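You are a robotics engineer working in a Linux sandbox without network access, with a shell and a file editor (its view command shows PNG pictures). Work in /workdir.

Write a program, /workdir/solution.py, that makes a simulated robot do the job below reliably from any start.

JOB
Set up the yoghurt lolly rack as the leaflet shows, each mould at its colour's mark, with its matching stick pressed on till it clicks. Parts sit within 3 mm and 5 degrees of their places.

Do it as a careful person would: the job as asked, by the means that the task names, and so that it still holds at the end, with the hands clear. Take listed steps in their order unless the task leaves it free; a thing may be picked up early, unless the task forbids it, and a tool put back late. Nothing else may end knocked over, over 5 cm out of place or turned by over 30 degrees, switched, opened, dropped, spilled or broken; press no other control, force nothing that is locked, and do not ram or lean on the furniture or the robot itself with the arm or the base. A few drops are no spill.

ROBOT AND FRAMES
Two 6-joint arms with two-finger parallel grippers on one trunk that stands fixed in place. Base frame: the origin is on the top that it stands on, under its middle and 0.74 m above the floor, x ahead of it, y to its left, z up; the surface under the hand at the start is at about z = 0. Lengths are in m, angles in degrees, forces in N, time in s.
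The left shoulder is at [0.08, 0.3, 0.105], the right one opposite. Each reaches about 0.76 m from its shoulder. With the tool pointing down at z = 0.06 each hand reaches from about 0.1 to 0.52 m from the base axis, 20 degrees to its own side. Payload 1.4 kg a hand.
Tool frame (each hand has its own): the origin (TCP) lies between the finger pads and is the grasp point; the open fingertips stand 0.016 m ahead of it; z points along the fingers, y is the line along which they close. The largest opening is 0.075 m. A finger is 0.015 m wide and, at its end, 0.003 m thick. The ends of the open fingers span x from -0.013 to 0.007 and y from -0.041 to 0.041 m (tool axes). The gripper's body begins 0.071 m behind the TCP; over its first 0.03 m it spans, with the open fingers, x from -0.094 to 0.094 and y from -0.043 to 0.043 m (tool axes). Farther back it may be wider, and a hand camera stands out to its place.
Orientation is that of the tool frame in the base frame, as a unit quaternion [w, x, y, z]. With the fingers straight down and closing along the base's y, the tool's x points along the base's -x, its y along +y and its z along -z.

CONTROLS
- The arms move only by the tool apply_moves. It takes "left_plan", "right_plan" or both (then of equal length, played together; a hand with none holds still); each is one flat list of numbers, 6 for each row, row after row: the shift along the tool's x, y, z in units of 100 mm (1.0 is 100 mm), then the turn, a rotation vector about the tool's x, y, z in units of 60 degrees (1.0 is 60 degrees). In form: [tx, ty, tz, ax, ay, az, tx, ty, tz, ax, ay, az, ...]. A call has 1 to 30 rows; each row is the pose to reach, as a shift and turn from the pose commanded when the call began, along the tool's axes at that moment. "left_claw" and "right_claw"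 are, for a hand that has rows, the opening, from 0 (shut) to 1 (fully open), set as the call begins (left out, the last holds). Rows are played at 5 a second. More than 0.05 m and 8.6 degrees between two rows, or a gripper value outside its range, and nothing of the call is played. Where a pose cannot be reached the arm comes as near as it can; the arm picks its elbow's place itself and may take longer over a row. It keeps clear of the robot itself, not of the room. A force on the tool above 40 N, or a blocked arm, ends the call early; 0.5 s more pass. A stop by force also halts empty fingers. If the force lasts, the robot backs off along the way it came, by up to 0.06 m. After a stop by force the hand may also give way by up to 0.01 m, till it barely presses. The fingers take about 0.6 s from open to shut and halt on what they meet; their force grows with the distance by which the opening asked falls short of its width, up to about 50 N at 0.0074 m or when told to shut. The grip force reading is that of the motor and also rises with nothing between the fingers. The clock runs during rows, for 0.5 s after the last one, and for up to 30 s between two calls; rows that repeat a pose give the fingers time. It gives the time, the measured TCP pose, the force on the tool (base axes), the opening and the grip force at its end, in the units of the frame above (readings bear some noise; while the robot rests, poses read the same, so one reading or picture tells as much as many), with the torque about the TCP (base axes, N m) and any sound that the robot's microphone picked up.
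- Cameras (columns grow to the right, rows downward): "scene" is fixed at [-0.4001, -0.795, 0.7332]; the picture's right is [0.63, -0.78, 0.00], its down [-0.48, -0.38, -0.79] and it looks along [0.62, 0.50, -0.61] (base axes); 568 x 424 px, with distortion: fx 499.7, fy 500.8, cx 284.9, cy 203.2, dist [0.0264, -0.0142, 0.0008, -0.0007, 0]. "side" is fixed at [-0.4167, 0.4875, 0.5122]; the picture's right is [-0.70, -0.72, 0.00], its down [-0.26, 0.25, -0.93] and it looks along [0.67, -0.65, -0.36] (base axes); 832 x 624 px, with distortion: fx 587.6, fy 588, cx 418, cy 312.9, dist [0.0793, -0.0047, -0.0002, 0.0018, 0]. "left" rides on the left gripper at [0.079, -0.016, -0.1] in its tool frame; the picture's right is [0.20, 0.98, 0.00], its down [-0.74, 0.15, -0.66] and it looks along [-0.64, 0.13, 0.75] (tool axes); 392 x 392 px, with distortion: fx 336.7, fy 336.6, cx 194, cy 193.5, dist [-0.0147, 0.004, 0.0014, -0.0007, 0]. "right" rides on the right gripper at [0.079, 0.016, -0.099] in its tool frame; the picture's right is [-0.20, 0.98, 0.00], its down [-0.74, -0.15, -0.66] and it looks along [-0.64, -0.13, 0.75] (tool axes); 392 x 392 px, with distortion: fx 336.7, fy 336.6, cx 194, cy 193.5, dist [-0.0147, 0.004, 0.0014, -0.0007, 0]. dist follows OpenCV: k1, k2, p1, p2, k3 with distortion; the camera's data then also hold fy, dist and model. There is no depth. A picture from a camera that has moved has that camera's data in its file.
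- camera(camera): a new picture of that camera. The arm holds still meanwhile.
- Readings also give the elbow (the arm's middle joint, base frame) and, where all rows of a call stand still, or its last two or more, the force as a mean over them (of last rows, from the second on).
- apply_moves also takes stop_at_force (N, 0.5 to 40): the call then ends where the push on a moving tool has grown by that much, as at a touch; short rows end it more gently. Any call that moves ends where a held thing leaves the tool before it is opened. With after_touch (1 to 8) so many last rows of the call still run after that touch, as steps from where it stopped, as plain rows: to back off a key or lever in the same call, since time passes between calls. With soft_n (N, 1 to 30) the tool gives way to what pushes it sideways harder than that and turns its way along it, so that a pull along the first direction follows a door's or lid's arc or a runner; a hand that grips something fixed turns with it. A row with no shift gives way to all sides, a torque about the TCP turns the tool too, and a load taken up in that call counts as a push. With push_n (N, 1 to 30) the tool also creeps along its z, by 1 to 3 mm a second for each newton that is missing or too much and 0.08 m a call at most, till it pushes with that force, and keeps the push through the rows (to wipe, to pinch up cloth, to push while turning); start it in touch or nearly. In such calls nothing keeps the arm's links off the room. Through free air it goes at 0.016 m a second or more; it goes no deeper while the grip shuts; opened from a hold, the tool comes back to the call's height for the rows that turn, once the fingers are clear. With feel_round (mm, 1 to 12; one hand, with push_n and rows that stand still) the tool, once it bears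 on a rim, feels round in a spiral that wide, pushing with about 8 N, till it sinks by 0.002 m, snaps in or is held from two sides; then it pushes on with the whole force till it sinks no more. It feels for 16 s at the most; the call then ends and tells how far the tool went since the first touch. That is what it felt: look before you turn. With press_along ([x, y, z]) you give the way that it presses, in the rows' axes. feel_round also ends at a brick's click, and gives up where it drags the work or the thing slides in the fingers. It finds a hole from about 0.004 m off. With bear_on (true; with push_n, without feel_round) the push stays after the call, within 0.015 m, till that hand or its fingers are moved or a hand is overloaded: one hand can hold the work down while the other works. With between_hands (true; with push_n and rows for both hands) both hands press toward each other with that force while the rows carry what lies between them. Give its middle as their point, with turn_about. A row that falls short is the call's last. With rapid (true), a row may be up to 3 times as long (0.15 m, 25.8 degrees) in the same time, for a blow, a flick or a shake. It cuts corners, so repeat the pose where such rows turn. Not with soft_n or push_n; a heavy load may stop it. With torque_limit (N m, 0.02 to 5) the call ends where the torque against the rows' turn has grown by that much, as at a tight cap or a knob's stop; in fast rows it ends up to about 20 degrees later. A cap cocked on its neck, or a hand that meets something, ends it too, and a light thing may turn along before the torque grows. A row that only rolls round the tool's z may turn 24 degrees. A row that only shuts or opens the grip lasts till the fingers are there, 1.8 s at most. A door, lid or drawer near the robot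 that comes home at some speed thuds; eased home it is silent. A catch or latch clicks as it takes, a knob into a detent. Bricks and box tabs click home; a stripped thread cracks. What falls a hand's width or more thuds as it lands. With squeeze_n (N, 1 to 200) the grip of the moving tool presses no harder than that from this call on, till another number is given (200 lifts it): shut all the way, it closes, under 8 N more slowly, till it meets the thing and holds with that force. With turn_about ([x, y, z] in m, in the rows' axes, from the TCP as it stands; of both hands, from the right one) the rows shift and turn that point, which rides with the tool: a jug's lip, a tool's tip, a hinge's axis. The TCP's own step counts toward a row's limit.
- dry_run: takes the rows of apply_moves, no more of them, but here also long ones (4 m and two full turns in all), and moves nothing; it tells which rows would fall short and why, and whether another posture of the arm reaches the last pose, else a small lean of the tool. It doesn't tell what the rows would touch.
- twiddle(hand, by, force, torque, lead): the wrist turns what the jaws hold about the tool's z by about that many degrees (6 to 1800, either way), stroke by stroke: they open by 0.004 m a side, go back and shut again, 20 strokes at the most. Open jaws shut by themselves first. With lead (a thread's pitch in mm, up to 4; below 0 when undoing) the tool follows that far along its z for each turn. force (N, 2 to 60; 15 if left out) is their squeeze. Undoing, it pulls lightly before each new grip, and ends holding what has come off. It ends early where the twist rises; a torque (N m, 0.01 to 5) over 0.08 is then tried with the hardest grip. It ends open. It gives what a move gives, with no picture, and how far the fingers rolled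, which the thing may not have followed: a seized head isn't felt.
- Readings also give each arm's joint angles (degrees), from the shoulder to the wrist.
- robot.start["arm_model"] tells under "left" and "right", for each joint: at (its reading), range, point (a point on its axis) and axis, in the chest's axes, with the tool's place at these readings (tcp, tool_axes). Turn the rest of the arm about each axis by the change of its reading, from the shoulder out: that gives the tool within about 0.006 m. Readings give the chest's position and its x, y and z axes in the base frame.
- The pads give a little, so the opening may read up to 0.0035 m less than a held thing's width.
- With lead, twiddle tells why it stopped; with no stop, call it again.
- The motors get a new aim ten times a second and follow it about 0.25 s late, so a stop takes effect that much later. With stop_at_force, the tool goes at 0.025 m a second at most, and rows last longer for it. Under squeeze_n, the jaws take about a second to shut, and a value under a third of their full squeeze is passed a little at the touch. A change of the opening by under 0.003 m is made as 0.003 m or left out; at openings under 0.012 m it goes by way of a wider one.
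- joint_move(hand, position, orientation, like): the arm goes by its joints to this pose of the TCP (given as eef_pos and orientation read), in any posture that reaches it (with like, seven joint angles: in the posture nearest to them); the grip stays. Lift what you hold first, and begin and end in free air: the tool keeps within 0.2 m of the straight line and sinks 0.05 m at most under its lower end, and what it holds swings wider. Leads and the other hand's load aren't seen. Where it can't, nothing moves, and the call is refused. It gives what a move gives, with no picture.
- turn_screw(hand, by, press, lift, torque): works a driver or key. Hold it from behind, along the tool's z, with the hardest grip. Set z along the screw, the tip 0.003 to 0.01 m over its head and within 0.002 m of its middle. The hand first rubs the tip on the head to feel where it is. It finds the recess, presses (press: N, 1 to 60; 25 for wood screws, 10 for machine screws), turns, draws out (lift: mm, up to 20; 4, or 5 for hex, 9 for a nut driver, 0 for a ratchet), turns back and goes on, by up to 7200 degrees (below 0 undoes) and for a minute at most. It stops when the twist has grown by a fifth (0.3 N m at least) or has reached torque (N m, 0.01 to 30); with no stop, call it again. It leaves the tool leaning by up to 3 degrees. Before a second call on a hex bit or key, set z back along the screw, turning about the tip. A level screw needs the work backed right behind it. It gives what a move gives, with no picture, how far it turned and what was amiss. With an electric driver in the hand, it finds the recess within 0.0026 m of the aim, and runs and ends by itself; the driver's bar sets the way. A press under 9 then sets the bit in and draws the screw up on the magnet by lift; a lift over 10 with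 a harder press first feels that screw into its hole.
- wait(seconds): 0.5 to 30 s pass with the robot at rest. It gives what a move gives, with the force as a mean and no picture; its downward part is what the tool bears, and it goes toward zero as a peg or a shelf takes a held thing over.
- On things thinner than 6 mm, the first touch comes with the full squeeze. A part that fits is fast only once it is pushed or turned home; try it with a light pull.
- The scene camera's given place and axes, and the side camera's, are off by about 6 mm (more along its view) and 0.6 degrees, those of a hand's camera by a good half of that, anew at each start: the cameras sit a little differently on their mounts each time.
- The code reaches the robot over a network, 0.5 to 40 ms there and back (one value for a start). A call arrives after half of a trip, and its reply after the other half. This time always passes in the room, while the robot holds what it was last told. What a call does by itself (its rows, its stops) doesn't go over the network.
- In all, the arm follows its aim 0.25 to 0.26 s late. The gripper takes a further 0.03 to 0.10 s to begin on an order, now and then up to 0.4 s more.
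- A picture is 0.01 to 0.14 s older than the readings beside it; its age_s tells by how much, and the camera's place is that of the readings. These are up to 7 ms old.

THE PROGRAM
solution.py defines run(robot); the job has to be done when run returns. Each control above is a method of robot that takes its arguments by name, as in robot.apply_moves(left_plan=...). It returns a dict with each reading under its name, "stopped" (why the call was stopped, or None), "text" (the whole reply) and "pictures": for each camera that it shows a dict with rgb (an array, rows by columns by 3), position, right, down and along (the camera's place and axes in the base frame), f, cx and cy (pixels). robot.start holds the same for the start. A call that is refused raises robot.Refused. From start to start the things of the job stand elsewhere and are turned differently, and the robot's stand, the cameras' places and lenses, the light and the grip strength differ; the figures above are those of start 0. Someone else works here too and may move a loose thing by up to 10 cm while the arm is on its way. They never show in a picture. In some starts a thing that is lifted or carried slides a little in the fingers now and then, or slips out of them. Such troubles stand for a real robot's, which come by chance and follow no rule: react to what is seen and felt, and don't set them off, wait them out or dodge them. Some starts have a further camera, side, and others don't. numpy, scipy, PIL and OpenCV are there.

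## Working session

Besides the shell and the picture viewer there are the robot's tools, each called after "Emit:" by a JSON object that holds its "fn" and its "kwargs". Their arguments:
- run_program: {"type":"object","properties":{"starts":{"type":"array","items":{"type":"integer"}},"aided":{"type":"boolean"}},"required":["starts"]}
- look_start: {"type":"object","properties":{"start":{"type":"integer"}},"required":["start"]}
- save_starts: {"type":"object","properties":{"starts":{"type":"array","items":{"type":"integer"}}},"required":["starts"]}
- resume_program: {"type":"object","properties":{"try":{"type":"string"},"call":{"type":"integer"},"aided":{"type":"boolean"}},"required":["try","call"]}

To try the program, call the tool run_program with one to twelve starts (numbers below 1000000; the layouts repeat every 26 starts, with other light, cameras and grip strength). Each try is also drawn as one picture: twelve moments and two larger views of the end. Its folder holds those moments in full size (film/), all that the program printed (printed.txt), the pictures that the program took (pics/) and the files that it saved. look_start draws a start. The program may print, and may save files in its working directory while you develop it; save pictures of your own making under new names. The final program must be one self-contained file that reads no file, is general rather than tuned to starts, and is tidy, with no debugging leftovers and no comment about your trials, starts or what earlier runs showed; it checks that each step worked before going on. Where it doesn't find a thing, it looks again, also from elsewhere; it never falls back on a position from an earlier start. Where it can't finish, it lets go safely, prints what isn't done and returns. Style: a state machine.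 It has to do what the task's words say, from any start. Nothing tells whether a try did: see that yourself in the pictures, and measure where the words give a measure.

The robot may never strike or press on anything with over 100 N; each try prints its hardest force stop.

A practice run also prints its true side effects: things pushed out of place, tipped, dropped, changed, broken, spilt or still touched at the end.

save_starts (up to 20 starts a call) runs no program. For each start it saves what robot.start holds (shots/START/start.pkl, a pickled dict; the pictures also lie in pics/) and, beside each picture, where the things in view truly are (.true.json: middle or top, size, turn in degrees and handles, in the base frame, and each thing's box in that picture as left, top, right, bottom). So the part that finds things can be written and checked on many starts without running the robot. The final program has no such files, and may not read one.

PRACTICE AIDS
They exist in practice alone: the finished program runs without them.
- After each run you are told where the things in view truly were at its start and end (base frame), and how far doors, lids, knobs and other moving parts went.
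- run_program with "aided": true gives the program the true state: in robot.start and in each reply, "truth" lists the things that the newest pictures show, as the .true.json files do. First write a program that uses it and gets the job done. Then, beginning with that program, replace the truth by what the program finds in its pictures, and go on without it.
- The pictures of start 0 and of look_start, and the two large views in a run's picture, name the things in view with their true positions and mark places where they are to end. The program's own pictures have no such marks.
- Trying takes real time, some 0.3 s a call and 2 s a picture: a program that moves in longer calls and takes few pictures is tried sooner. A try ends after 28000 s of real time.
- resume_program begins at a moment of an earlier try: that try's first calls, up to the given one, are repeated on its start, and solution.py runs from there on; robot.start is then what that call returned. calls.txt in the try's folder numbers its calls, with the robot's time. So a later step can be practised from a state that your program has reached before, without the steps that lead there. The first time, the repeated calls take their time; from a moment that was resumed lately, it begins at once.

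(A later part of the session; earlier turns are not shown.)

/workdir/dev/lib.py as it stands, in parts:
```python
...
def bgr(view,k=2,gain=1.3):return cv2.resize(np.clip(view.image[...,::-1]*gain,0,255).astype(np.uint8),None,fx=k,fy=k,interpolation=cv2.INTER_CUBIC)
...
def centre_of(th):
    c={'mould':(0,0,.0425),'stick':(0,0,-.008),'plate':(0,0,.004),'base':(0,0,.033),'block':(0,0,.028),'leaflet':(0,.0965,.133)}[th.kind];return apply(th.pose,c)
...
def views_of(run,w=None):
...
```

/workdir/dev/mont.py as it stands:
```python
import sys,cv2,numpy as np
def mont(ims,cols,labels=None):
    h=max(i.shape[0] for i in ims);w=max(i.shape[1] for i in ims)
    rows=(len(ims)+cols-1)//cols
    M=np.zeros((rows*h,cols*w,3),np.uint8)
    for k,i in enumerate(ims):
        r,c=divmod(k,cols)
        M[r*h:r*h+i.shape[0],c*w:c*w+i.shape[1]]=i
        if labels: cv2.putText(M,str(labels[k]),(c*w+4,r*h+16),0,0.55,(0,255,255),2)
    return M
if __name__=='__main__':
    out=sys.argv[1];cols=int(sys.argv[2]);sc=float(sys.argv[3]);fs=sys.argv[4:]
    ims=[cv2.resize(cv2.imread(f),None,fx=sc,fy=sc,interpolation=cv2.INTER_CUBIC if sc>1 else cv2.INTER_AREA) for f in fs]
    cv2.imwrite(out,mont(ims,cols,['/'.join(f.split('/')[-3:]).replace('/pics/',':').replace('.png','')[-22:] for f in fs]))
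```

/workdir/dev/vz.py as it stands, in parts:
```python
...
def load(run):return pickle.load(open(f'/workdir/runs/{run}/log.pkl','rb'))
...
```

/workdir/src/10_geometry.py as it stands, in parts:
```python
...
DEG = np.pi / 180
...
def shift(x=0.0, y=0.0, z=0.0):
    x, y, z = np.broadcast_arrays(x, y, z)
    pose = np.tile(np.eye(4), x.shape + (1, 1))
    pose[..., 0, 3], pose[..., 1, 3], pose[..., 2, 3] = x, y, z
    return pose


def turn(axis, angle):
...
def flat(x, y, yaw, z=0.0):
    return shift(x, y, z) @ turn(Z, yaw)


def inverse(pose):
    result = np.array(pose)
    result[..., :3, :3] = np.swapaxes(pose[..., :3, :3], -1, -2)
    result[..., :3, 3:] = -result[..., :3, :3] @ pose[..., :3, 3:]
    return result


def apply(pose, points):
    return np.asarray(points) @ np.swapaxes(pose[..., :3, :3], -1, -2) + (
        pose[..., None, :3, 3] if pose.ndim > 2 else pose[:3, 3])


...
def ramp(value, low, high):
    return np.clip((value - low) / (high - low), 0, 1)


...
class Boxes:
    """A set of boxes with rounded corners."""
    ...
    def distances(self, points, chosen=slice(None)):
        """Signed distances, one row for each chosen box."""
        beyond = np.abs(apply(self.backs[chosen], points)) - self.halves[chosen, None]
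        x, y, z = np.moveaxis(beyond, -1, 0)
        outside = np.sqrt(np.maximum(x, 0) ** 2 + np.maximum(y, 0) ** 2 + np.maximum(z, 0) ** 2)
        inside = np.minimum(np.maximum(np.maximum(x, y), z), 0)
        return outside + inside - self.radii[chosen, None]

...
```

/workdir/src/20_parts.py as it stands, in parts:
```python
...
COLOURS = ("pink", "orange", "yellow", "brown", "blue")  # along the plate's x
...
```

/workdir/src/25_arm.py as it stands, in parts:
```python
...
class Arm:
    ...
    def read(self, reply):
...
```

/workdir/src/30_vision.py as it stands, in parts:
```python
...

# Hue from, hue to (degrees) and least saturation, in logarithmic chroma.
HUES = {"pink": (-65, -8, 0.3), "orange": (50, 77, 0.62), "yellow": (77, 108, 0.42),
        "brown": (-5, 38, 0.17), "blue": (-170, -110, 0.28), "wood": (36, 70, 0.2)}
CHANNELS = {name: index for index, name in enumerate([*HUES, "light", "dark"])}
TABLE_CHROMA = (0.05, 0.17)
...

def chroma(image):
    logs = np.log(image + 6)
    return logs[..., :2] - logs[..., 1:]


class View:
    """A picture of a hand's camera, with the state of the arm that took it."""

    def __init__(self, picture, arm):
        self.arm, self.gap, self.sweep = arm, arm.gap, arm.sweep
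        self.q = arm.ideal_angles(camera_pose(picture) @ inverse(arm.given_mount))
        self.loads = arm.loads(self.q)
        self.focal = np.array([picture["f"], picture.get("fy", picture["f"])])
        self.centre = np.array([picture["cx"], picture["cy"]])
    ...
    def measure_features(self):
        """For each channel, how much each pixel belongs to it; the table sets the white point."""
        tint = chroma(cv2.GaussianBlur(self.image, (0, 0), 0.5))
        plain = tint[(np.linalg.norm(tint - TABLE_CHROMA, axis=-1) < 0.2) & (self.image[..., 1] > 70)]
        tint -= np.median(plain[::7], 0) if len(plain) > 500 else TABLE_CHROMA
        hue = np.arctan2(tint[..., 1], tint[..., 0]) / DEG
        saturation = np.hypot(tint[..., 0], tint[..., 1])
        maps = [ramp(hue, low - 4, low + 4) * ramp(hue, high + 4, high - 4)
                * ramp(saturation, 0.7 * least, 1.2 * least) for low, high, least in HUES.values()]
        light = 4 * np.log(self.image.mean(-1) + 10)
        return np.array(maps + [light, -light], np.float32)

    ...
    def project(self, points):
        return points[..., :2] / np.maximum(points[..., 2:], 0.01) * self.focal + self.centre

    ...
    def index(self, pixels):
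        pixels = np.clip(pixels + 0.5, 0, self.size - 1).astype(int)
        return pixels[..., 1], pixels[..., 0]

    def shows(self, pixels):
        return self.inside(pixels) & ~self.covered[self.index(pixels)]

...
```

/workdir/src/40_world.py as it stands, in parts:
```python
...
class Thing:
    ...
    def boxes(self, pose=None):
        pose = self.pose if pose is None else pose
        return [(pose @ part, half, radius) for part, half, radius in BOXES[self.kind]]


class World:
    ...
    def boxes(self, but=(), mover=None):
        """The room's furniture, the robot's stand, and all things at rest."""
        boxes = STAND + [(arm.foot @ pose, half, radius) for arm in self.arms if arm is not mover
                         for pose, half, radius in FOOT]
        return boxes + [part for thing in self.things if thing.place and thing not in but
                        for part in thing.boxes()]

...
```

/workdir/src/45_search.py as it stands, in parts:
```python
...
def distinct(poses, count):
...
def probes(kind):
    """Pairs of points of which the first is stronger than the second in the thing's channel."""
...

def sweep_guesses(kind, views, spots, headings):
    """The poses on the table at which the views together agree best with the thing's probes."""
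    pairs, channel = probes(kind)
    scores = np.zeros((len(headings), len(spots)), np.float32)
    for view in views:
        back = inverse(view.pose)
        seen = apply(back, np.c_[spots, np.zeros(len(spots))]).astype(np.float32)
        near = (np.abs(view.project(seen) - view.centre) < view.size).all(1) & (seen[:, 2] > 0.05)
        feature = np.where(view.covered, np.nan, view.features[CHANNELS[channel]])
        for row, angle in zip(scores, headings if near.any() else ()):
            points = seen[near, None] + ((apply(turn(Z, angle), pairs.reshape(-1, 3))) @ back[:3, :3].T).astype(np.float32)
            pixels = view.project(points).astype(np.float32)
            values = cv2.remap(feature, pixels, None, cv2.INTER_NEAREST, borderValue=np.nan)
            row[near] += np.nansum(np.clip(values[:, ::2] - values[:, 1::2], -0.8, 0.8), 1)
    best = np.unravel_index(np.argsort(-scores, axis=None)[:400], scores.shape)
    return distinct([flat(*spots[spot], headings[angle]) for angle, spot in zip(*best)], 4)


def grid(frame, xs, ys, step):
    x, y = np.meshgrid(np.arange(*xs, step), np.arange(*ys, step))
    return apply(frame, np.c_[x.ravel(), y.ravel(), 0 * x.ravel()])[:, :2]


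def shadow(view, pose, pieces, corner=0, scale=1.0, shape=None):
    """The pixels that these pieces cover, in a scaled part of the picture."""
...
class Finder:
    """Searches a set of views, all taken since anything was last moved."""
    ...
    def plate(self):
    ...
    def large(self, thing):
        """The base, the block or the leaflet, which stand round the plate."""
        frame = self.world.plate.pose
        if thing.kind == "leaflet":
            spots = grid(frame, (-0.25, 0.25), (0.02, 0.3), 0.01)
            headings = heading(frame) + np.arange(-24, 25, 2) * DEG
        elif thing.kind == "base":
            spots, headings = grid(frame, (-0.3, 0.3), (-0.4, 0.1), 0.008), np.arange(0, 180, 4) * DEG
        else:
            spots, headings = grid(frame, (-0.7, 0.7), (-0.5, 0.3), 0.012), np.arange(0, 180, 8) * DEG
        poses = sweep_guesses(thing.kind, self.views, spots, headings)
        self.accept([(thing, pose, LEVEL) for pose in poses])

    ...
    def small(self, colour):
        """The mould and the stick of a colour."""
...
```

```bash
cd /workdir && cat src/55_grasps.py src/60_motion.py; cat dev/lib.py dev/hooks.py dev/x_survey.py dev/t5.py dev/fake.py build.py
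```

```text
# --------------------------------------------------------------------------
# Grasps, and plans that bring a part to its goal, by way of the table if need be.
# --------------------------------------------------------------------------

APPROACH = 35 * MM  # the straight way in to a grasp, and out of it
OPEN_BY, RELEASE_BY = 16 * MM, 7 * MM
STOPOVER_COST = 3.0
HAND_EXTREMES = np.array([(0, 0, 15, 1), (79, 0, -99, 24), (-85, 0, -78, 11)]) * MM
INSERTION = {"plate": 24 * MM, "mould": 59 * MM, "stick": 61 * MM}


class Grasps:
    """The tool's poses in a part's axes, with the width between the pads and a cost."""

    def __init__(self, points, widths, leans):
        self.poses, self.widths, self.costs = map(np.array, zip(*[
            (shift(x * MM, 0, z * MM) @ turn(Z, quarter * np.pi / 2) @ turn(Y, np.pi + lean * DEG) @ shift(z=-back * MM),
             widths[quarter % 2] * MM, cost + (lean / 45) ** 2)
            for x, z, back, cost in points for quarter in range(4) for lean in leans if widths[quarter % 2]]))


GRASPS = {
    "plate": Grasps([(x, 4, 5, abs(x) / 25) for x in (0, -20, 20, -40, 40)], (58, 0), range(-40, 41, 8)),
    "mould": Grasps([(0, 70, 3, 0), (0, 76, 7, 0.3)], (27, 48), range(-120, 121, 8)),
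    "stick": Grasps([(0, 24, 3, 0), (0, 27, 9, 0.3)], (8, 21), range(-120, 121, 8)),
}


def load_of(thing, grip):
    balls = BALLS[thing.kind]
    return np.c_[apply(grip, balls[:, :3]), balls[:, 3]]


def lift_of(thing, pose):
    """How far a part has to rise straight up before it is free."""
    if thing.kind == "plate":
        return 24 * MM if pose[2, 3] > 30 * MM else 12 * MM
    if pose[2, 2] > 0.9 and pose[2, 3] > 4 * MM:
        return 58 * MM
    return 12 * MM


class Planner:
    def __init__(self, world, thing):
        self.world, self.thing, self.grasps = world, thing, GRASPS[thing.kind]

    def costs(self, arm, pose, rise, opening, chosen=None):
        """What each grasp costs for the part at this pose; infinite where it cannot be done."""
        costs = np.full(len(self.grasps.poses), np.inf)
        chosen = np.arange(len(costs)) if chosen is None else np.asarray(chosen)
        tools = pose @ self.grasps.poses[chosen]
        tools = np.stack([tools, tools @ shift(z=-APPROACH / 2), tools @ shift(z=-APPROACH),
                          shift(z=rise / 2) @ tools, shift(z=rise) @ tools], 1)
        q, possible = arm.angles(tools, 1)
        possible = possible.all(1) & (np.abs(q - q[:, :1]).max((1, 2)) < 1)
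        for width in np.unique(self.grasps.widths[chosen[possible]]):
            these = possible & (self.grasps.widths[chosen] == width)
            entering = Space(self.world, arm, min(width + opening, OPEN), but=[self.thing],
                             more=self.thing.boxes(pose), alone=True)
            rising = Space(self.world, arm, width, but=[self.thing], alone=True)
            room = np.minimum(entering.clearance(q[these, :3].reshape(-1, 6)).reshape(-1, 3).min(1),
                              rising.clearance(q[these, 3:].reshape(-1, 6)).reshape(-1, 2).min(1))
            slack = np.minimum(q[these] - LOWER_LIMITS, UPPER_LIMITS - q[these]).min((1, 2))
            slack = np.minimum(slack, q[these, :, 2].min(1) - STRAIGHT_ELBOW)
            costs[chosen[these]] = np.where(room > 1 * MM, 2 * ramp(room, 3.5 * MM, 1 * MM)
                                            + 1.5 * ramp(slack, 8 * DEG, 0), np.inf)
        return costs

    def picks(self, arm, pose, chosen=None):
        return self.costs(arm, pose, lift_of(self.thing, pose), OPEN_BY, chosen)

    def placings(self, arm, goal, chosen=None):
        return self.costs(arm, goal, INSERTION[self.thing.kind], RELEASE_BY, chosen) + self.grasps.costs

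    def stopovers(self):
        """Poses in which the part could rest on a free spot of the table."""
        world, rest = self.world, RESTS[self.thing.kind][0 if self.thing.kind == "mould" else 2]
        spots = grid(world.leaflet.pose, (-0.7, 0.7), (-0.5, -0.05), 0.035)
        spots = spots[(spots[:, 0] > 0.08) & world.within_reach(spots, 0.5)]
        room = Boxes(world.boxes([self.thing])).distances(np.c_[spots, np.full(len(spots), 0.01)]).min(0)
        least = 0.055 if self.thing.kind == "mould" else 0.07
        spots, room = spots[room > least], room[room > least]
        angles = np.arange(0, rest[1], 30) * DEG
        poses = flat(spots[:, :1], spots[:, 1:], angles) @ rest[0]
        return poses.reshape(-1, 4, 4), np.repeat(ramp(room, least + 0.05, least), len(angles))

    def cheapest_at(self, poses, costs):
        """A quick bound on the cost of using any of these grasps (by arm) at each pose."""
        best = np.full(len(poses), np.inf)
        for arm, cost in costs.items():
            chosen = np.flatnonzero(np.isfinite(cost))
            tools = poses[:, None] @ self.grasps.poses[chosen]
            _, possible = arm.angles(shift(z=0.02) @ tools, 0)
            extremes = apply(tools[0], HAND_EXTREMES[:, :3])[..., 2] - HAND_EXTREMES[:, 3]
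            possible &= extremes.min(1) > 0
            best = np.minimum(best, np.where(possible, cost[chosen], np.inf).min(1, initial=np.inf))
        return best

    def best(self, pose, costs):
        """The cheapest (cost, arm, grasp) for the part on the table, given the grasps' other costs."""
        totals = {arm: cost + self.picks(arm, pose, np.flatnonzero(np.isfinite(cost))) for arm, cost in costs.items()}
        return min(((total.min(), arm, total.argmin()) for arm, total in totals.items()), key=lambda option: option[0])

    def plan(self, goals, starts):
        """The cheapest next move (cost, arm, grasp, where to), given the cost of each grasp by arm."""
        finals = {arm: np.array([self.placings(arm, goal) for goal in goals]) for arm in self.world.arms}
        options = []
        for arm, cost in starts.items():
            total = finals[arm] + cost
            goal, grasp = np.unravel_index(total.argmin(), total.shape)
            options.append((total.min(), arm, grasp, goals[goal]))
        if self.thing.kind != "plate" and min(option[0] for option in options) > STOPOVER_COST + 0.5:
            finals = {arm: cost.min(0) for arm, cost in finals.items()}
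            poses, crowding = self.stopovers()
            detour = crowding + np.linalg.norm(poses[:, :3, 3] - goals[0][:3, 3], axis=1) + STOPOVER_COST
            before, after = self.cheapest_at(poses, starts) + detour, self.cheapest_at(poses, finals)
            onward = np.minimum(after, 4 * STOPOVER_COST)
            for index in np.argsort(before + onward + np.random.default_rng(0).random(len(poses)) * 0.5)[:24]:
                if np.isfinite(before[index]):
                    cost, arm, grasp = self.best(poses[index], starts)
                    cost += detour[index] + min(self.best(poses[index], finals)[0], 4 * STOPOVER_COST)
                    options.append((cost, arm, grasp, poses[index]))
        return min(options, key=lambda option: option[0])


# --------------------------------------------------------------------------
# Moving the arms and taking pictures.
# --------------------------------------------------------------------------

ROW_SHIFT, ROW_TURN, MOST_ROWS = 0.04, 7 * DEG, 30
BUMP = 25.0  # N: a push that no move through free air should meet


class Trouble(Exception):
    """A step did not go as planned."""


class Driver:
    def __init__(self, robot, world):
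        self.robot, self.world = robot, world
        self.outlooks = {arm: Outlooks(world, arm) for arm in world.arms}
        self.latest = {}

    def play(self, arm, poses, **options):
        """Plays rows that lead through these poses, given as the motors would read them."""
        rows = [to_twist(inverse(arm.reading) @ pose) for pose in poses]
        plan = [float(number) for row in rows for number in np.r_[row[3:] * 10, row[:3] / (60 * DEG)]]
        reply = self.robot.apply_moves(**{arm.side + "_plan": plan}, **options)
        arm.read(reply)
        return reply

    def grip(self, arm, gap, squeeze=200):
        return self.play(arm, [arm.reading] * (5 if gap else 8), squeeze_n=squeeze,
                         **{arm.side + "_claw": float(min(gap / OPEN, 1))})

    def follow(self, arm, route, pace=1.0):
        """Moves through these postures, easing in and out of each."""
        poses = []
        for a, b in zip(route, route[1:]):
            fine = arm.ideal_pose(np.linspace(a, b, 25))
            lengths = np.r_[0, np.cumsum([max(np.divide(difference(*pair), (ROW_SHIFT, ROW_TURN))) + 1e-9
                                          for pair in zip(fine, fine[1:])])]
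            steps = np.r_[0.5, np.ones(int(lengths[-1] / pace)), 0.5]
            shares = np.interp(np.cumsum(steps) / steps.sum(), lengths / lengths[-1], np.linspace(0, 1, 25))
            poses += list(arm.ideal_pose(a + shares[:, None] * (b - a)))
        poses.append(poses[-1])
        for first in range(0, len(poses), MOST_ROWS):
            if first:
                arm.reading = poses[first - 1]
            reply = self.play(arm, poses[first:first + MOST_ROWS])
            if reply["stopped"]:
                raise Trouble(f"the {arm.side} arm stopped: {reply['stopped']}")

    def space(self, arm, **options):
        load = load_of(arm.held, arm.held.grip) if arm.held else None
        return Space(self.world, arm, arm.gap, load, **options)

    def go(self, arm, q):
        """Goes to a posture by a clear path, for which the other arm may have to make way."""
        if travel(arm.q, q) < 2 * MM:
            return
        other = next(other for other in self.world.arms if other is not arm)
        space = self.space(arm)
        route = space.path(arm.q, q) if space.clearance(q[None])[0] > 0 else None
        if route is None and not other.held:
            self.park(other)
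            route = self.space(arm).path(arm.q, q)
        if route is None:
            raise Trouble(f"no way for the {arm.side} arm")
        self.follow(arm, route, 0.7 if arm.held else 1.0)

    def park(self, arm):
        """Draws an arm in and turns it away from the other."""
        space, away = self.space(arm), np.sign(arm.foot[1, 3])
        postures = np.array([np.r_[away * swing * DEG, HOME[1:]] for swing in (25, 0, 50, -25)])
        q = postures[np.minimum(space.clearance(postures), 15 * MM).argmax()]
        route = space.path(arm.q, q) if travel(arm.q, q) > 0.02 else None
        if route:
            self.follow(arm, route)

    def slide(self, arm, pose, step=8 * MM, **options):
        """Moves the tool straight to a pose near by."""
        here = arm.pose()
        distance, angle = difference(here, pose)
        count = min(int(max(distance / step, angle / (3 * DEG))) + 1, MOST_ROWS - 1)
        q, _ = arm.angles(np.array([between(here, pose, share) for share in np.arange(count + 1) / count]), 3)
        poses = list(arm.ideal_pose(q[1:] + arm.q - q[0]))
        return self.play(arm, poses + poses[-1:], **options)

    def settle(self, arm, pose, tolerance=0.7 * MM):
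        """Slides to a pose in free air, and corrects for the joints' friction."""
        for _ in range(4):
            distance, angle = difference(arm.pose(), pose)
            if distance < tolerance and angle < tolerance / 0.12:
                break
            if self.slide(arm, pose)["stopped"]:
                raise Trouble(f"the {arm.side} hand met something")

    def look(self, arm):
        """Takes a picture, and fits all known things that it should show."""
        world = self.world
        view = world.add_view(self.robot.camera(camera=arm.side)["pictures"][arm.side], arm)
        arm.q, arm.reading = view.q, arm.ideal_pose(view.q)
        self.latest[arm] = view
        world.update(view)
        return view

    def shown(self, view, camera, points, blockers):
        """How well a camera in this pose shows each of the points."""
        quality = Outlooks.quality(view, camera[None], points)[0]
        return quality * ~blockers.hide(camera[:3, 3], points)

    def look_at(self, arms, points, needs, but=()):
        """Takes the picture that shows the needed points best; returns it and how well it does."""
        blockers, options = Boxes(self.world.boxes(but)), []
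        wanted = np.argsort(-needs * (1 + np.random.default_rng(0).random(len(needs))))[:160]
        for arm in arms:
            q = self.outlooks[arm].free if self.world.leaflet.place else self.outlooks[arm].fenced
            cameras = arm.pose(q) @ arm.mount
            effort = 1 + 0.7 * travel(q, arm.q)
            gains = Outlooks.quality(self.latest[arm], cameras, points[wanted]) @ needs[wanted] / effort
            order, space = np.argsort(-gains)[:1500], self.space(arm, alone=True)
            order = order[(space.clearance(q[order]) > 15 * MM) & (space.lowest(q[order]) > TALLEST_PART + 0.02)]
            options += [(self.shown(self.latest[arm], cameras[index], points, blockers) @ needs / effort[index],
                         arm, q[index]) for index in order[:20]]
        for _, arm, q in sorted(options, key=lambda option: -option[0])[:6]:
            if self.space(arm, alone=True).path(arm.q, q):
                self.go(arm, q)
                view = self.look(arm)
                return view, self.shown(view, view.pose, points, blockers)
        raise Trouble("no posture to look from")
import os;os.environ["OPENBLAS_NUM_THREADS"]="1"
import glob,sys,pickle,json,time
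sys.path.insert(0,'/workdir/dev')
for _f in sorted(glob.glob('/workdir/src/*.py')):exec(compile(open(_f).read(),_f,'exec'))
from mont import mont
from truth import things as true_things
np.set_printoptions(precision=3,suppress=True,linewidth=170)
U=np.array([1/DEG]*3+[1000]*3)
def start_of(s):return pickle.load(open(f'/workdir/shots/{s}/start.pkl','rb'))
def bgr(view,k=2,gain=1.3):return cv2.resize(np.clip(view.image[...,::-1]*gain,0,255).astype(np.uint8),None,fx=k,fy=k,interpolation=cv2.INTER_CUBIC)
def dots(im,uv,k=2,col=(0,255,0),r=1):
    for u in np.clip(uv,-999,2999):cv2.circle(im,tuple(np.round((u+.5)*k-.5).astype(int).tolist()),r,col,-1)
def fproj(c,P):
    Xc=apply(inverse(camera_pose(c)),P);z=np.maximum(Xc[:,2],1e-3);x=Xc[:,0]/z;y=Xc[:,1]/z
    k1,k2,p1,p2,k3=c['dist'];r=np.minimum(x*x+y*y,1.5);g=1+k1*r+k2*r*r
    return np.c_[c['f']*x*g+c['cx'],c['fy']*y*g+c['cy']],z
def boxedges(im,c,boxes,k,col):
    for pose,h,r in boxes:
        V=np.array(list(itertools.product((-1,1),repeat=3)))*(np.minimum(h,1)+r)
        for i in range(8):
            for b in(1,2,4):
                if not i&b:
                    uv,z=fproj(c,apply(pose,np.linspace(V[i],V[i|b],10)))
                    if (z>.05).all():cv2.polylines(im,[np.round(np.clip(uv,-3000,3000)*k).astype(np.int32)],False,col,1,cv2.LINE_AA)
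def true_pose(t):
    n=t['name'];yaw=t['yaw']*DEG;x,y,z=t['centre']
    if n=='leaflet':return flat(x,y,yaw)@shift(y=-.0965)
    if n=='slotted plate':return flat(x,y,yaw,z-.004)
    if n=='lolly mould' and t['tilt']<20:return flat(x,y,yaw,z-.0425)
    if n=='lolly stick' and t['tilt']<20:return flat(x,y,yaw,z+.0075)
    if n in('lolly mould','lolly stick'):return None
    return flat(x,y,yaw)
def replay(run):
    "yields (reply with readings, side, picture)"
    last=None
    for tag,r in pickle.load(open(f'/workdir/runs/{run}/log.pkl','rb')):
        if tag[0]!='pic':last=r
        elif tag[1] in('left','right') and last:yield last,tag[1],r['pictures'][tag[1]]
NAMES={'plate':'slotted plate','base':'rack base','block':'stick block','leaflet':'leaflet','mould':'lolly mould','stick':'lolly stick'}
def centre_of(th):
    c={'mould':(0,0,.0425),'stick':(0,0,-.008),'plate':(0,0,.004),'base':(0,0,.033),'block':(0,0,.028),'leaflet':(0,.0965,.133)}[th.kind];return apply(th.pose,c)
def compare(w,T):
    "errors of the located things against truth, after removing the common shift"
    out=[];pairs=[]
    for th in w.things:
        if th.kind=='rest':continue
        if not th.place:out.append(f'{th.name}:MISSING');continue
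        c=centre_of(th);t=min([t for t in T if t['name']==NAMES[th.kind]],key=lambda t:np.linalg.norm(c-t['centre']));pairs.append((th,c,t))
    if not pairs:return ' '.join(out)
    A=np.array([np.r_[c[:2],1] for _,c,_ in pairs]);B=np.array([t['centre'][:2] for _,_,t in pairs]);k=np.linalg.norm(A[:,:2]-B,axis=1)<.04
    M=cv2.estimateAffinePartial2D(A[k,:2],B[k],method=cv2.LMEDS)[0] if k.sum()>2 else np.eye(3)[:2]
    for (th,c,t),a,b in zip(pairs,A,B):
        e=np.r_[M@a-b,c[2]-t['centre'][2]]*1000;yaw=(heading(th.pose)/DEG+np.degrees(np.arctan2(M[1,0],M[0,0]))-t['yaw']+90)%180-90;tilt=np.degrees(np.arccos(th.pose[2,2]))-t['tilt']
        if np.linalg.norm(e)>4 or abs(yaw)>5 or abs(tilt)>6:out.append(f"{th.name}:{e.round(0)} yaw{yaw:.0f} tilt{tilt:.0f}/{t['tilt']}")
    return f'shift {np.median(A[:,:2]-B,0).round(3)} scale {np.hypot(*M[0,:2]):.3f} '+' '.join(out)
def load_log(run):
    L=pickle.load(open(f'/workdir/runs/{run}/log.pkl','rb'))
    for n,k,r in L[1:]:
        for p in r['pictures'].values():p['rgb']=cv2.imdecode(p['rgb'],1)
    return L
def views_of(run,w=None):
    L=load_log(run);w=w or World(L[0][2]);V=[]
    for n,k,r in L[1:]:
        if n=='camera':
            a=w.arms[k['camera']=='right'];V.append(w.add_view(r['pictures'][a.side],a))
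        else:
            for a in w.arms:
                if a.side+'_plan' in k:a.read(r)
    return w,V
def overlay(w,v,k=1.0):
    im=bgr(v,k)
    for th in w.things:
        if (th.place or th.holder) and th.model:
            Z=inverse(v.pose)@th.pose
            if apply(Z,th.model.corners)[:,2].max()>.05:
                P=apply(Z,th.model.trace(v,Z)[0]);P=P[P[:,2]>.03];dots(im,v.project(P),k,(0,255,0) if any(p is th.place for p,_,_ in v.sightings) else(0,0,255),0)
    return im


# ---- development only ----
import pickle, time, traceback, os
class Logged:
    def __init__(s, robot):
        s.robot, s.start, s.log = robot, robot.start, [('start', {}, robot.start)]
    def __getattr__(s, name):
        f = getattr(s.robot, name)
        if not callable(f) or isinstance(f, type): return f
        def call(**k):
            r = f(**k); c = dict(r)
            c['pictures'] = {n: {**p, 'rgb': cv2.imencode('.png', np.ascontiguousarray(p['rgb']))[1]} for n, p in r.get('pictures', {}).items()}
            s.log.append((name, k, c)); return r
        return call
    def save(s): pickle.dump(s.log, open('log.pkl', 'wb'))
_run = run
def run(robot):
    r = Logged(robot); t = time.time(); c = time.process_time()
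    try: _run(r)
    except Exception: print(traceback.format_exc()[-900:])
    finally:
        r.save(); print('calls', len(r.log), 'pics', sum(n == 'camera' for n, _, _ in r.log), 'wall %.0f cpu %.0f' % (time.time() - t, time.process_time() - c))

def run(robot):
    w=World(robot.start);d=Driver(robot,w)
    for arm in w.arms:d.look(arm)
    for arm in w.arms:d.follow(arm,[arm.q,np.r_[0,HOME[1:]]])
    spots=grid(shift(),(-0.1,0.8),(-0.9,0.9),0.06);spots=spots[w.within_reach(spots,0.72)]
    P=np.c_[spots,np.full(len(spots),.03)];needs=np.ones(len(P))
    for i in range(16):
        v,q=d.look_at([w.arms[i%2]],P,needs);needs*=1-.8*q
    print(needs.mean())
exec(open('/workdir/dev/lib.py').read())
for run in sys.argv[1:]:
    s=int(run.split('start')[1])%26;w,V=views_of(run)
    f=Finder(w,V);t=[time.time()]
    f.plate();t.append(time.time())
    if w.plate.place:
      for th in(w.leaflet,w.base,w.block):f.large(th);t.append(time.time())
      for c in COLOURS:f.small(c);t.append(time.time())
    print(run,len(V),np.diff(t).round(1),compare(w,true_things(s)))
cv2.imwrite('/workdir/tmp/a.png',mont([overlay(w,v) for v in V],6,range(len(V))))
class Dummy:
    "ideal robot that returns the start pictures: for trying the planning offline"
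    def __init__(s,start):
        s.start=start;s.r=dict(start);s.arms={n:Arm(n,start) for n in('left','right')};s.pose={n:a.reading for n,a in s.arms.items()};s.n=0
    def apply_moves(s,**k):
        for n in s.pose:
            if n+'_plan' in k:
                R=np.reshape(k[n+'_plan'],(-1,6));assert len(R)<=30;P=[s.pose[n]]+[s.pose[n]@from_twist(np.r_[r[3:]*60*DEG,r[:3]/10]) for r in R];s.n+=len(R)
                for a,b in zip(P,P[1:]):d=difference(a,b);assert d[0]<.05 and d[1]<8.6*DEG,d
                s.pose[n]=P[-1];tw=to_twist(P[-1])[:3];an=np.linalg.norm(tw);s.r[n+'_orientation']=[np.cos(an/2),*(tw/an*np.sin(an/2))];s.r[n+'_eef_pos']=P[-1][:3,3]
        return s.r
    def camera(s,camera):
        C=s.pose[camera]@s.arms[camera].given_mount;return {'pictures':{camera:{**s.start['pictures'][camera],'position':C[:3,3],'right':C[:3,0],'down':C[:3,1],'along':C[:3,2]}}}
import glob,sys
parts=sorted(glob.glob('/workdir/src/*.py'))+sys.argv[1:]
open('/workdir/solution.py','w').write(''.join(open(p).read() for p in parts))
```

```bash
cd /workdir && cat dev/truth.py dev/t8.py dev/t9.py dev/t10.py; ls shots/0 shots/0/pics; python -c "
import json;d=json.load(open('shots/0/pics/'+sorted([f for f in __import__('os').listdir('shots/0/pics') if 'true' in f])[0]));print(json.dumps(d)[:2500])"
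```

```text
import json,numpy as np
COL=['pink','orange','yellow','brown','blue']
def things(s):
    th={}
    for c in ['scene','side','left','right']:
        try:J=json.load(open(f'/workdir/shots/{s}/pics/000_{c}.true.json'))['things']
        except FileNotFoundError:continue
        cnt={}
        for t in J:th.setdefault((t['name'],tuple(t['centre'])),t)
    return list(th.values())
exec(open('/workdir/dev/lib.py').read())
ims=[]
for run in sys.argv[1:]:
    s=int(run.split('start')[1])%26;w,V=views_of(run)
    f=Finder(w,V);f.plate();f.large(w.leaflet);T=true_pose([t for t in true_things(s) if t['name']=='rack base'][0])
    for p in sweep_guesses('base',V,grid(w.plate.pose,(-0.3, 0.3), (-0.4, 0.1), 0.008), np.arange(0, 180, 4) * DEG):
        m,ft=f.merit(w.base,p,LEVEL);print(run,(p[:2,3]-T[:2,3]).round(3),round((heading(p)-heading(T))/DEG),'merit',round(m,1),ft.count,ft.share,ft.surprise)
    print([(x.count,round(x.share,2),round(x.surprise,1)) for x in [w.fit_at(v,w.base,T,np.minimum(LEVEL,spread(7,7))) for v in V] if x.count>15])
    V.sort(key=lambda v:-sum(min((colour_mask(v,c)).sum(),600) for c in COLOURS))
    for v in V[:3]:
        pal=np.array([(180,105,255),(0,128,255),(0,255,255),(30,40,110),(255,120,0)],np.float32);m=np.einsum('chw,cd->hwd',v.features[:5],pal);m=m+(1-v.features[:5].max(0))[...,None]*v.features[5][...,None]*[90,140,90]
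        ims+=[bgr(v,1),np.clip(m,0,255).astype(np.uint8)]
cv2.imwrite('/workdir/tmp/a.png',mont(ims,6))
exec(open('/workdir/dev/lib.py').read())
D={}
for run in ['008_start0','008_start3','008_start10','008_start11','007_start4','007_start21','006_start15']:
    s=int(run.split('start')[1])%26
    if run[2]=='8':w,V=views_of(run)
    else:
        w=World(start_of(s));V=[]
        for i,(r,side,pic) in enumerate(replay(run)):
            if i%2==0:arm=w.arms[side=='right'];arm.read(r);V.append(w.add_view(pic,arm))
    f=Finder(w,V);f.plate();T=true_things(s)
    for th in(w.leaflet,w.base,w.block):f.accept([(th,true_pose([t for t in T if t['name']==NAMES[th.kind]][0]),LEVEL)])
    for c in COLOURS:f.small(c)
    print(run,compare(w,T))
    for v in V:
        tint=chroma(v.image);k=(np.linalg.norm(tint-TABLE_CHROMA,axis=-1)<.2)&(v.image[...,1]>70)&~v.covered
        if k.sum()<500:continue
        ref=np.median(v.image[k],0);im=v.image/ref;S={}
        for th in w.things:
            if th.place and(th.colour or th is w.block):S[th]=shadow(v,th.pose,th.model.pieces)
        for th,m in S.items():
            if not any(p is th.place for p,_,_ in v.sightings):continue
            o=np.max([x for t,x in S.items() if t is not th and t is not w.block]+[m*0],0);m=(cv2.erode(m,np.ones((5,5),np.uint8))>0)&~v.covered&(cv2.dilate(o,np.ones((7,7),np.uint8))==0)
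            if th.kind=='stick' and th.pose[2,2]>.9:m&=cv2.erode(shadow(v,th.pose,th.model.pieces[::3]),np.ones((5,5),np.uint8))>0
            px=im[m]
            if len(px):D.setdefault(th.colour or 'wood',[]).append(px[np.random.randint(0,len(px),300)])
        px=im[~v.covered];D.setdefault('all',[]).append(px[np.random.randint(0,len(px),600)])
D={k:np.vstack(x) for k,x in D.items()};pickle.dump(D,open('/workdir/tmp/colours.pkl','wb'))
import pickle,numpy as np,cv2,sys;sys.path.insert(0,'dev')
from mont import mont
D=pickle.load(open('tmp/colours.pkl','rb'));pal=dict(all=(170,170,170),wood=(0,120,0),pink=(180,105,255),orange=(0,128,255),yellow=(0,200,200),brown=(30,40,110),blue=(255,120,0))
def plot(fx,fy,xr,yr):
    im=np.full((620,620,3),255,np.uint8)
    for t in np.arange(-2,2.1,.2):
        u=int((t-xr[0])/(xr[1]-xr[0])*620);cv2.line(im,(u,0),(u,619),(230,230,230));cv2.putText(im,'%.1f'%t,(u,612),0,.35,0);u=int((yr[1]-t)/(yr[1]-yr[0])*620);cv2.line(im,(0,u),(619,u),(230,230,230));cv2.putText(im,'%.1f'%t,(0,u),0,.35,0)
    for k in pal:
        p=D[k][np.random.randint(0,len(D[k]),6000 if k!='all' else 30000)];u=((fx(p)-xr[0])/(xr[1]-xr[0])*620).astype(int).clip(0,619);v=((yr[1]-fy(p))/(yr[1]-yr[0])*620).astype(int).clip(0,619);im[v,u]=pal[k]
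    return im
L=lambda p:np.log(p+.04)
cv2.imwrite('tmp/a.png',mont([plot(lambda p:L(p)[:,0]-L(p)[:,1],lambda p:L(p)[:,1]-L(p)[:,2],(-.9,1.3),(-.8,1.6)),plot(lambda p:p[:,0]-p[:,1],lambda p:p[:,1]-p[:,2],(-.7,.9),(-.7,1.1)),plot(lambda p:p[:,0],lambda p:p[:,0]-p[:,2],(0,1.9),(-.2,1.5))],3))
shots/0:
pics
start.pkl

shots/0/pics:
000_left.json
000_left.png
000_left.true.json
000_right.json
000_right.png
000_right.true.json
000_scene.json
000_scene.png
000_scene.true.json
000_side.json
000_side.png
000_side.true.json
{"time_s": 0.0, "things": [{"name": "rack base", "centre": [0.29, -0.263, 0.033], "size": [0.38, 0.09, 0.066], "yaw": -89.0, "tilt": 0, "foot_top_z": [0.0, 0.066]}, {"name": "slotted plate", "centre": [0.41, -0.217, 0.018], "size": [0.374, 0.058, 0.008], "yaw": -90.0, "tilt": 0, "foot_top_z": [0.014, 0.022]}, {"name": "lolly mould", "centre": [0.257, 0.053, 0.043], "size": [0.048, 0.027, 0.085], "yaw": -67.0, "tilt": 0, "foot_top_z": [0.0, 0.085]}, {"name": "lolly mould", "centre": [0.301, 0.147, 0.043], "size": [0.048, 0.027, 0.085], "yaw": -140.0, "tilt": 0, "foot_top_z": [0.0, 0.085]}, {"name": "lolly mould", "centre": [0.183, -0.044, 0.043], "size": [0.048, 0.027, 0.085], "yaw": -51.0, "tilt": 0, "foot_top_z": [0.0, 0.085]}, {"name": "lolly mould", "centre": [0.437, 0.005, 0.043], "size": [0.048, 0.027, 0.085], "yaw": 173.0, "tilt": 0, "foot_top_z": [0.0, 0.085]}, {"name": "lolly mould", "centre": [0.43, 0.11, 0.043], "size": [0.048, 0.027, 0.085], "yaw": -94.0, "tilt": 0, "foot_top_z": [0.0, 0.085]}, {"name": "lolly stick", "centre": [0.344, -0.507, 0.055], "size": [0.056, 0.035, 0.095], "yaw": -88.0, "tilt": 0, "foot_top_z": [0.007, 0.102]}, {"name": "lolly stick", "centre": [0.075, -0.49, 0.018], "size": [0.056, 0.035, 0.095], "yaw": 147.0, "tilt": 90,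 "foot_top_z": [0.0, 0.035]}, {"name": "lolly stick", "centre": [0.187, -0.693, 0.018], "size": [0.056, 0.035, 0.095], "yaw": 67.0, "tilt": 90, "foot_top_z": [0.0, 0.035]}, {"name": "lolly stick", "centre": [0.177, -0.436, 0.018], "size": [0.056, 0.035, 0.095], "yaw": -171.0, "tilt": 90, "foot_top_z": [0.0, 0.035]}, {"name": "lolly stick", "centre": [0.414, -0.505, 0.055], "size": [0.056, 0.035, 0.095], "yaw": -88.0, "tilt": 0, "foot_top_z": [0.007, 0.102]}, {"name": "plate rest", "centre": [0.41, -0.217, 0.007], "size": [0.204, 0.08, 0.014], "yaw": -90.0, "tilt": 0, "foot_top_z": [0.0, 0.014]}, {"name": "leaflet", "centre": [0.569, -0.316, 0.133], "size": [0.42, 0.193, 0.265], "yaw": -91.0, "tilt": 0, "foot_top_z": [0.0, 0.265]}, {"name": "stick block", "centre": [0.346, -0.552, 0.028], "size": [0.15, 0.19, 0.056], "yaw": -88.0, "tilt": 0, "foot_top_z": [0.0, 0.056]}]}
```

View /workdir/start0/pics/000_side.png

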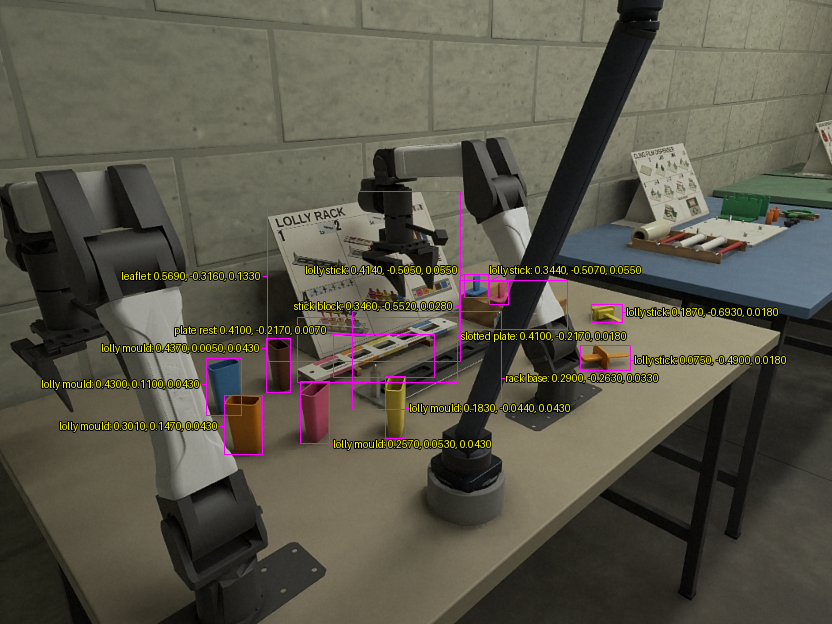

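```bash
cd /workdir && python - <<'E'
import pickle,numpy as np
np.set_printoptions(precision=2,suppress=True,linewidth=170)
D=pickle.load(open('tmp/colours.pkl','rb'))
for k,p in D.items():
    t=p[:,:2]-p[:,1:];h=np.degrees(np.arctan2(t[:,1],t[:,0]));r=np.hypot(*t.T);b=p.max(1)
    P=[2,10,50,90,98]
    print(k,len(p),'hue',np.percentile(h,P),'r',np.percentile(r,P),'sat',np.percentile(r/(b+.1),P),'b',np.percentile(b,P))
E
```

```text
all 87600 hue [-164.77 -137.7   -23.31  100.87  159.31] r [0.   0.01 0.03 0.17 0.53] sat [0.   0.01 0.03 0.18 0.48] b [0.3  0.55 0.98 1.31 1.63]
wood 12600 hue [26.47 39.31 45.59 50.32 54.37] r [0.1  0.14 0.21 0.29 0.32] sat [0.1  0.19 0.25 0.3  0.34] b [0.35 0.44 0.82 1.18 1.27]
yellow 17400 hue [72.75 77.2  82.87 87.27 90.24] r [0.26 0.34 0.57 0.74 0.83] sat [0.31 0.41 0.51 0.6  0.67] b [0.39 0.57 1.04 1.39 1.52]
brown 13800 hue [-11.68   9.63  24.5   29.94  34.72] r [0.07 0.1  0.16 0.23 0.26] sat [0.12 0.18 0.3  0.38 0.43] b [0.11 0.23 0.49 0.73 0.88]
blue 23100 hue [-129.14 -126.69 -124.5  -122.06 -117.54] r [0.18 0.3  0.51 0.68 0.75] sat [0.27 0.37 0.44 0.48 0.52] b [0.39 0.64 1.09 1.44 1.57]
pink 15000 hue [-32.9  -29.9  -25.08 -16.85 -12.91] r [0.25 0.38 0.63 0.8  0.9 ] sat [0.32 0.43 0.54 0.61 0.69] b [0.32 0.67 1.14 1.38 1.53]
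orange 9000 hue [34.43 42.43 49.13 53.1  55.64] r [0.23 0.37 0.61 0.82 0.94] sat [0.31 0.44 0.54 0.61 0.63] b [0.38 0.63 1.1  1.42 1.56]
```

```bash
cd /workdir && python - <<'E'
import re
p='src/30_vision.py';s=open(p).read()
a=s.index('# Hue from, hue to');b=s.index('CHANNELS =')
s=s[:a]+'''# Hue from, hue to (degrees) and least saturation, with the table's colour as white.
HUES = {"pink": (-50, -8, 0.24), "orange": (33, 64, 0.39), "yellow": (66, 105, 0.26),
        "brown": (-6, 35, 0.15), "blue": (-155, -100, 0.2), "wood": (34, 62, 0.14)}
'''+s[b:]
a=s.index('def chroma(image)');b=s.index('class View')
s=s[:a]+'''def table_colour(image):
    logs = np.log(image + 6)
    plain = np.linalg.norm(logs[..., :2] - logs[..., 1:] - TABLE_CHROMA, axis=-1) < 0.2
    pixels = image[plain & (image[..., 1] > 70)]
    return np.median(pixels[::7], 0) if len(pixels) > 500 else np.array([137, 130, 109])


'''+s[b:]
a=s.index('        """For each channel, how much');b=s.index('        light = 4 * np.log')
s=s[:a]+'''        """For each channel, how much each pixel belongs to it."""
        image = cv2.GaussianBlur(self.image, (0, 0), 0.5)
        image /= table_colour(image)
        red, green = np.moveaxis(image[..., :2] - image[..., 1:], -1, 0)
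        hue, saturation = np.arctan2(green, red) / DEG, np.hypot(red, green) / (image.max(-1) + 0.1)
        maps = [ramp(hue, low - 4, low + 4) * ramp(hue, high + 4, high - 4)
                * ramp(saturation, 0.75 * least, 1.2 * least) for low, high, least in HUES.values()]
'''+s[b:]
open(p,'w').write(s)

p='src/45_search.py';s=open(p).read()
a=s.index('def sweep_guesses');b=s.index('def grid(')
s=s[:a]+'''def sweep_guesses(kind, views, spots, headings, known):
    """The poses on the table at which the views together agree best with the thing's probes."""
    pairs, channel = probes(kind)
    scores = np.zeros((len(headings), len(spots)), np.float32)
    for view in views:
        back = inverse(view.pose)
        seen = apply(back, np.c_[spots, np.zeros(len(spots))]).astype(np.float32)
        near = (np.abs(view.project(seen) - view.centre) < 0.8 * view.size).all(1) & (seen[:, 2] > 0.05)
        if not near.any():
            continue
        hidden = view.covered | (shadow(view, shift(), known) > 0)
        feature = np.where(hidden, np.nan, view.features[CHANNELS[channel]])
        camera = np.c_[np.diag(view.focal), view.centre]
        camera = np.r_[camera, [(0, 0, 1)]].astype(np.float32)
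        for row, angle in zip(scores, headings):
            offsets = (apply(turn(Z, angle), pairs.reshape(-1, 3)) @ back[:3, :3].T).astype(np.float32)
            x, y, depth = (camera @ seen[near].T)[..., None] + (camera @ offsets.T)[:, None]
            depth = np.maximum(depth, np.float32(0.01))
            values = cv2.remap(feature, x / depth, y / depth, cv2.INTER_NEAREST, borderValue=np.nan)
            steps = cv2.patchNaNs(values[:, ::2] - values[:, 1::2], 0)
            row[near] += np.clip(steps, -0.8, 0.8).sum(1)
    best = np.unravel_index(np.argsort(-scores, axis=None)[:400], scores.shape)
    return distinct([flat(*spots[spot], headings[angle]) for angle, spot in zip(*best)], 4)


'''+s[b:]
s=s.replace('''        poses = sweep_guesses(thing.kind, self.views, spots, headings)
''','''        others = [other for other in (self.world.plate, self.world.leaflet) if other.place]
        known = [apply(other.pose, other.model.corners) for other in others]
        room = Boxes([part for other in others for part in other.boxes()])
        spots = spots[room.distances(np.c_[spots, np.full(len(spots), 0.015)]).min(0) > 0.035]
        poses = sweep_guesses(thing.kind, self.views, spots, headings, known)
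''')
open(p,'w').write(s)
E
rm -f tmp/*.png; python dev/t5.py 008_start0 008_start3 008_start10 008_start11
```

```text
008_start0 18 [2.8 1.6 1.4 1.5 0.5 0.3 1.  0.7 0.5] shift [-0.007 -0.004] scale 0.999 orange stick:MISSING
008_start3 18 [2.  1.1 1.5 1.1 0.4 0.7 0.4 0.5 0.5] shift [0.002 0.005] scale 0.996 orange mould:MISSING
008_start10 18 [3.3 1.6 1.1 1.9 0.5 1.1 0.8 0.6 0.6] shift [-0.01  0.  ] scale 1.000 orange mould:MISSING yellow mould:MISSING pink mould:[4. 2. 1.] yaw5 tilt6/88 brown mould:[ 2.  5. -1.] yaw1 tilt0/0
008_start11 18 [3.3 1.3 1.1 1.2 0.4 0.5 0.4 0.5 0.4] shift [-0.003  0.005] scale 0.995 brown mould:MISSING orange stick:MISSING
```

```bash
cd /workdir && cat > dev/t11.py <<'E'
exec(open('/workdir/dev/lib.py').read())
ims=[]
for run in sys.argv[1:]:
    s=int(run.split('start')[1])%26;w,V=views_of(run)
    f=Finder(w,V);f.plate()
    for th in(w.leaflet,w.base,w.block):f.large(th)
    for c in COLOURS:f.small(c)
    C=[centre_of(th) for th in w.things if th.place and th.colour]
    for t in true_things(s):
        if t['name'] in('lolly mould','lolly stick') and min(np.linalg.norm(c-t['centre']) for c in C)>.02:
            n=0
            for v in V:
                P=apply(inverse(v.pose),t['centre']);u=v.project(P)
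                if P[2]>0 and v.shows(u[None])[0] and n<3:
                    n+=1;m=v.features[:5].max(0)[...,None]*255*np.ones(3)
                    for x in(bgr(v,1),m.astype(np.uint8)):ims.append(cv2.resize(cv2.getRectSubPix(x,(100,100),tuple(map(float,u))),None,fx=2,fy=2))
            print(run,t['name'],t['centre'],n)
cv2.imwrite('/workdir/tmp/a.png',mont(ims,6))
E
rm -f tmp/*.png; python dev/t11.py 008_start0 008_start3 008_start10 008_start11
```

```text
008_start0 lolly stick [0.075, -0.49, 0.018] 3
008_start3 lolly mould [0.114, 0.001, 0.043] 2
008_start10 lolly mould [0.47, 0.177, 0.043] 1
008_start10 lolly mould [0.101, 0.006, 0.043] 3
008_start11 lolly mould [0.174, -0.021, 0.043] 3
008_start11 lolly stick [0.507, -0.456, 0.053] 3
```

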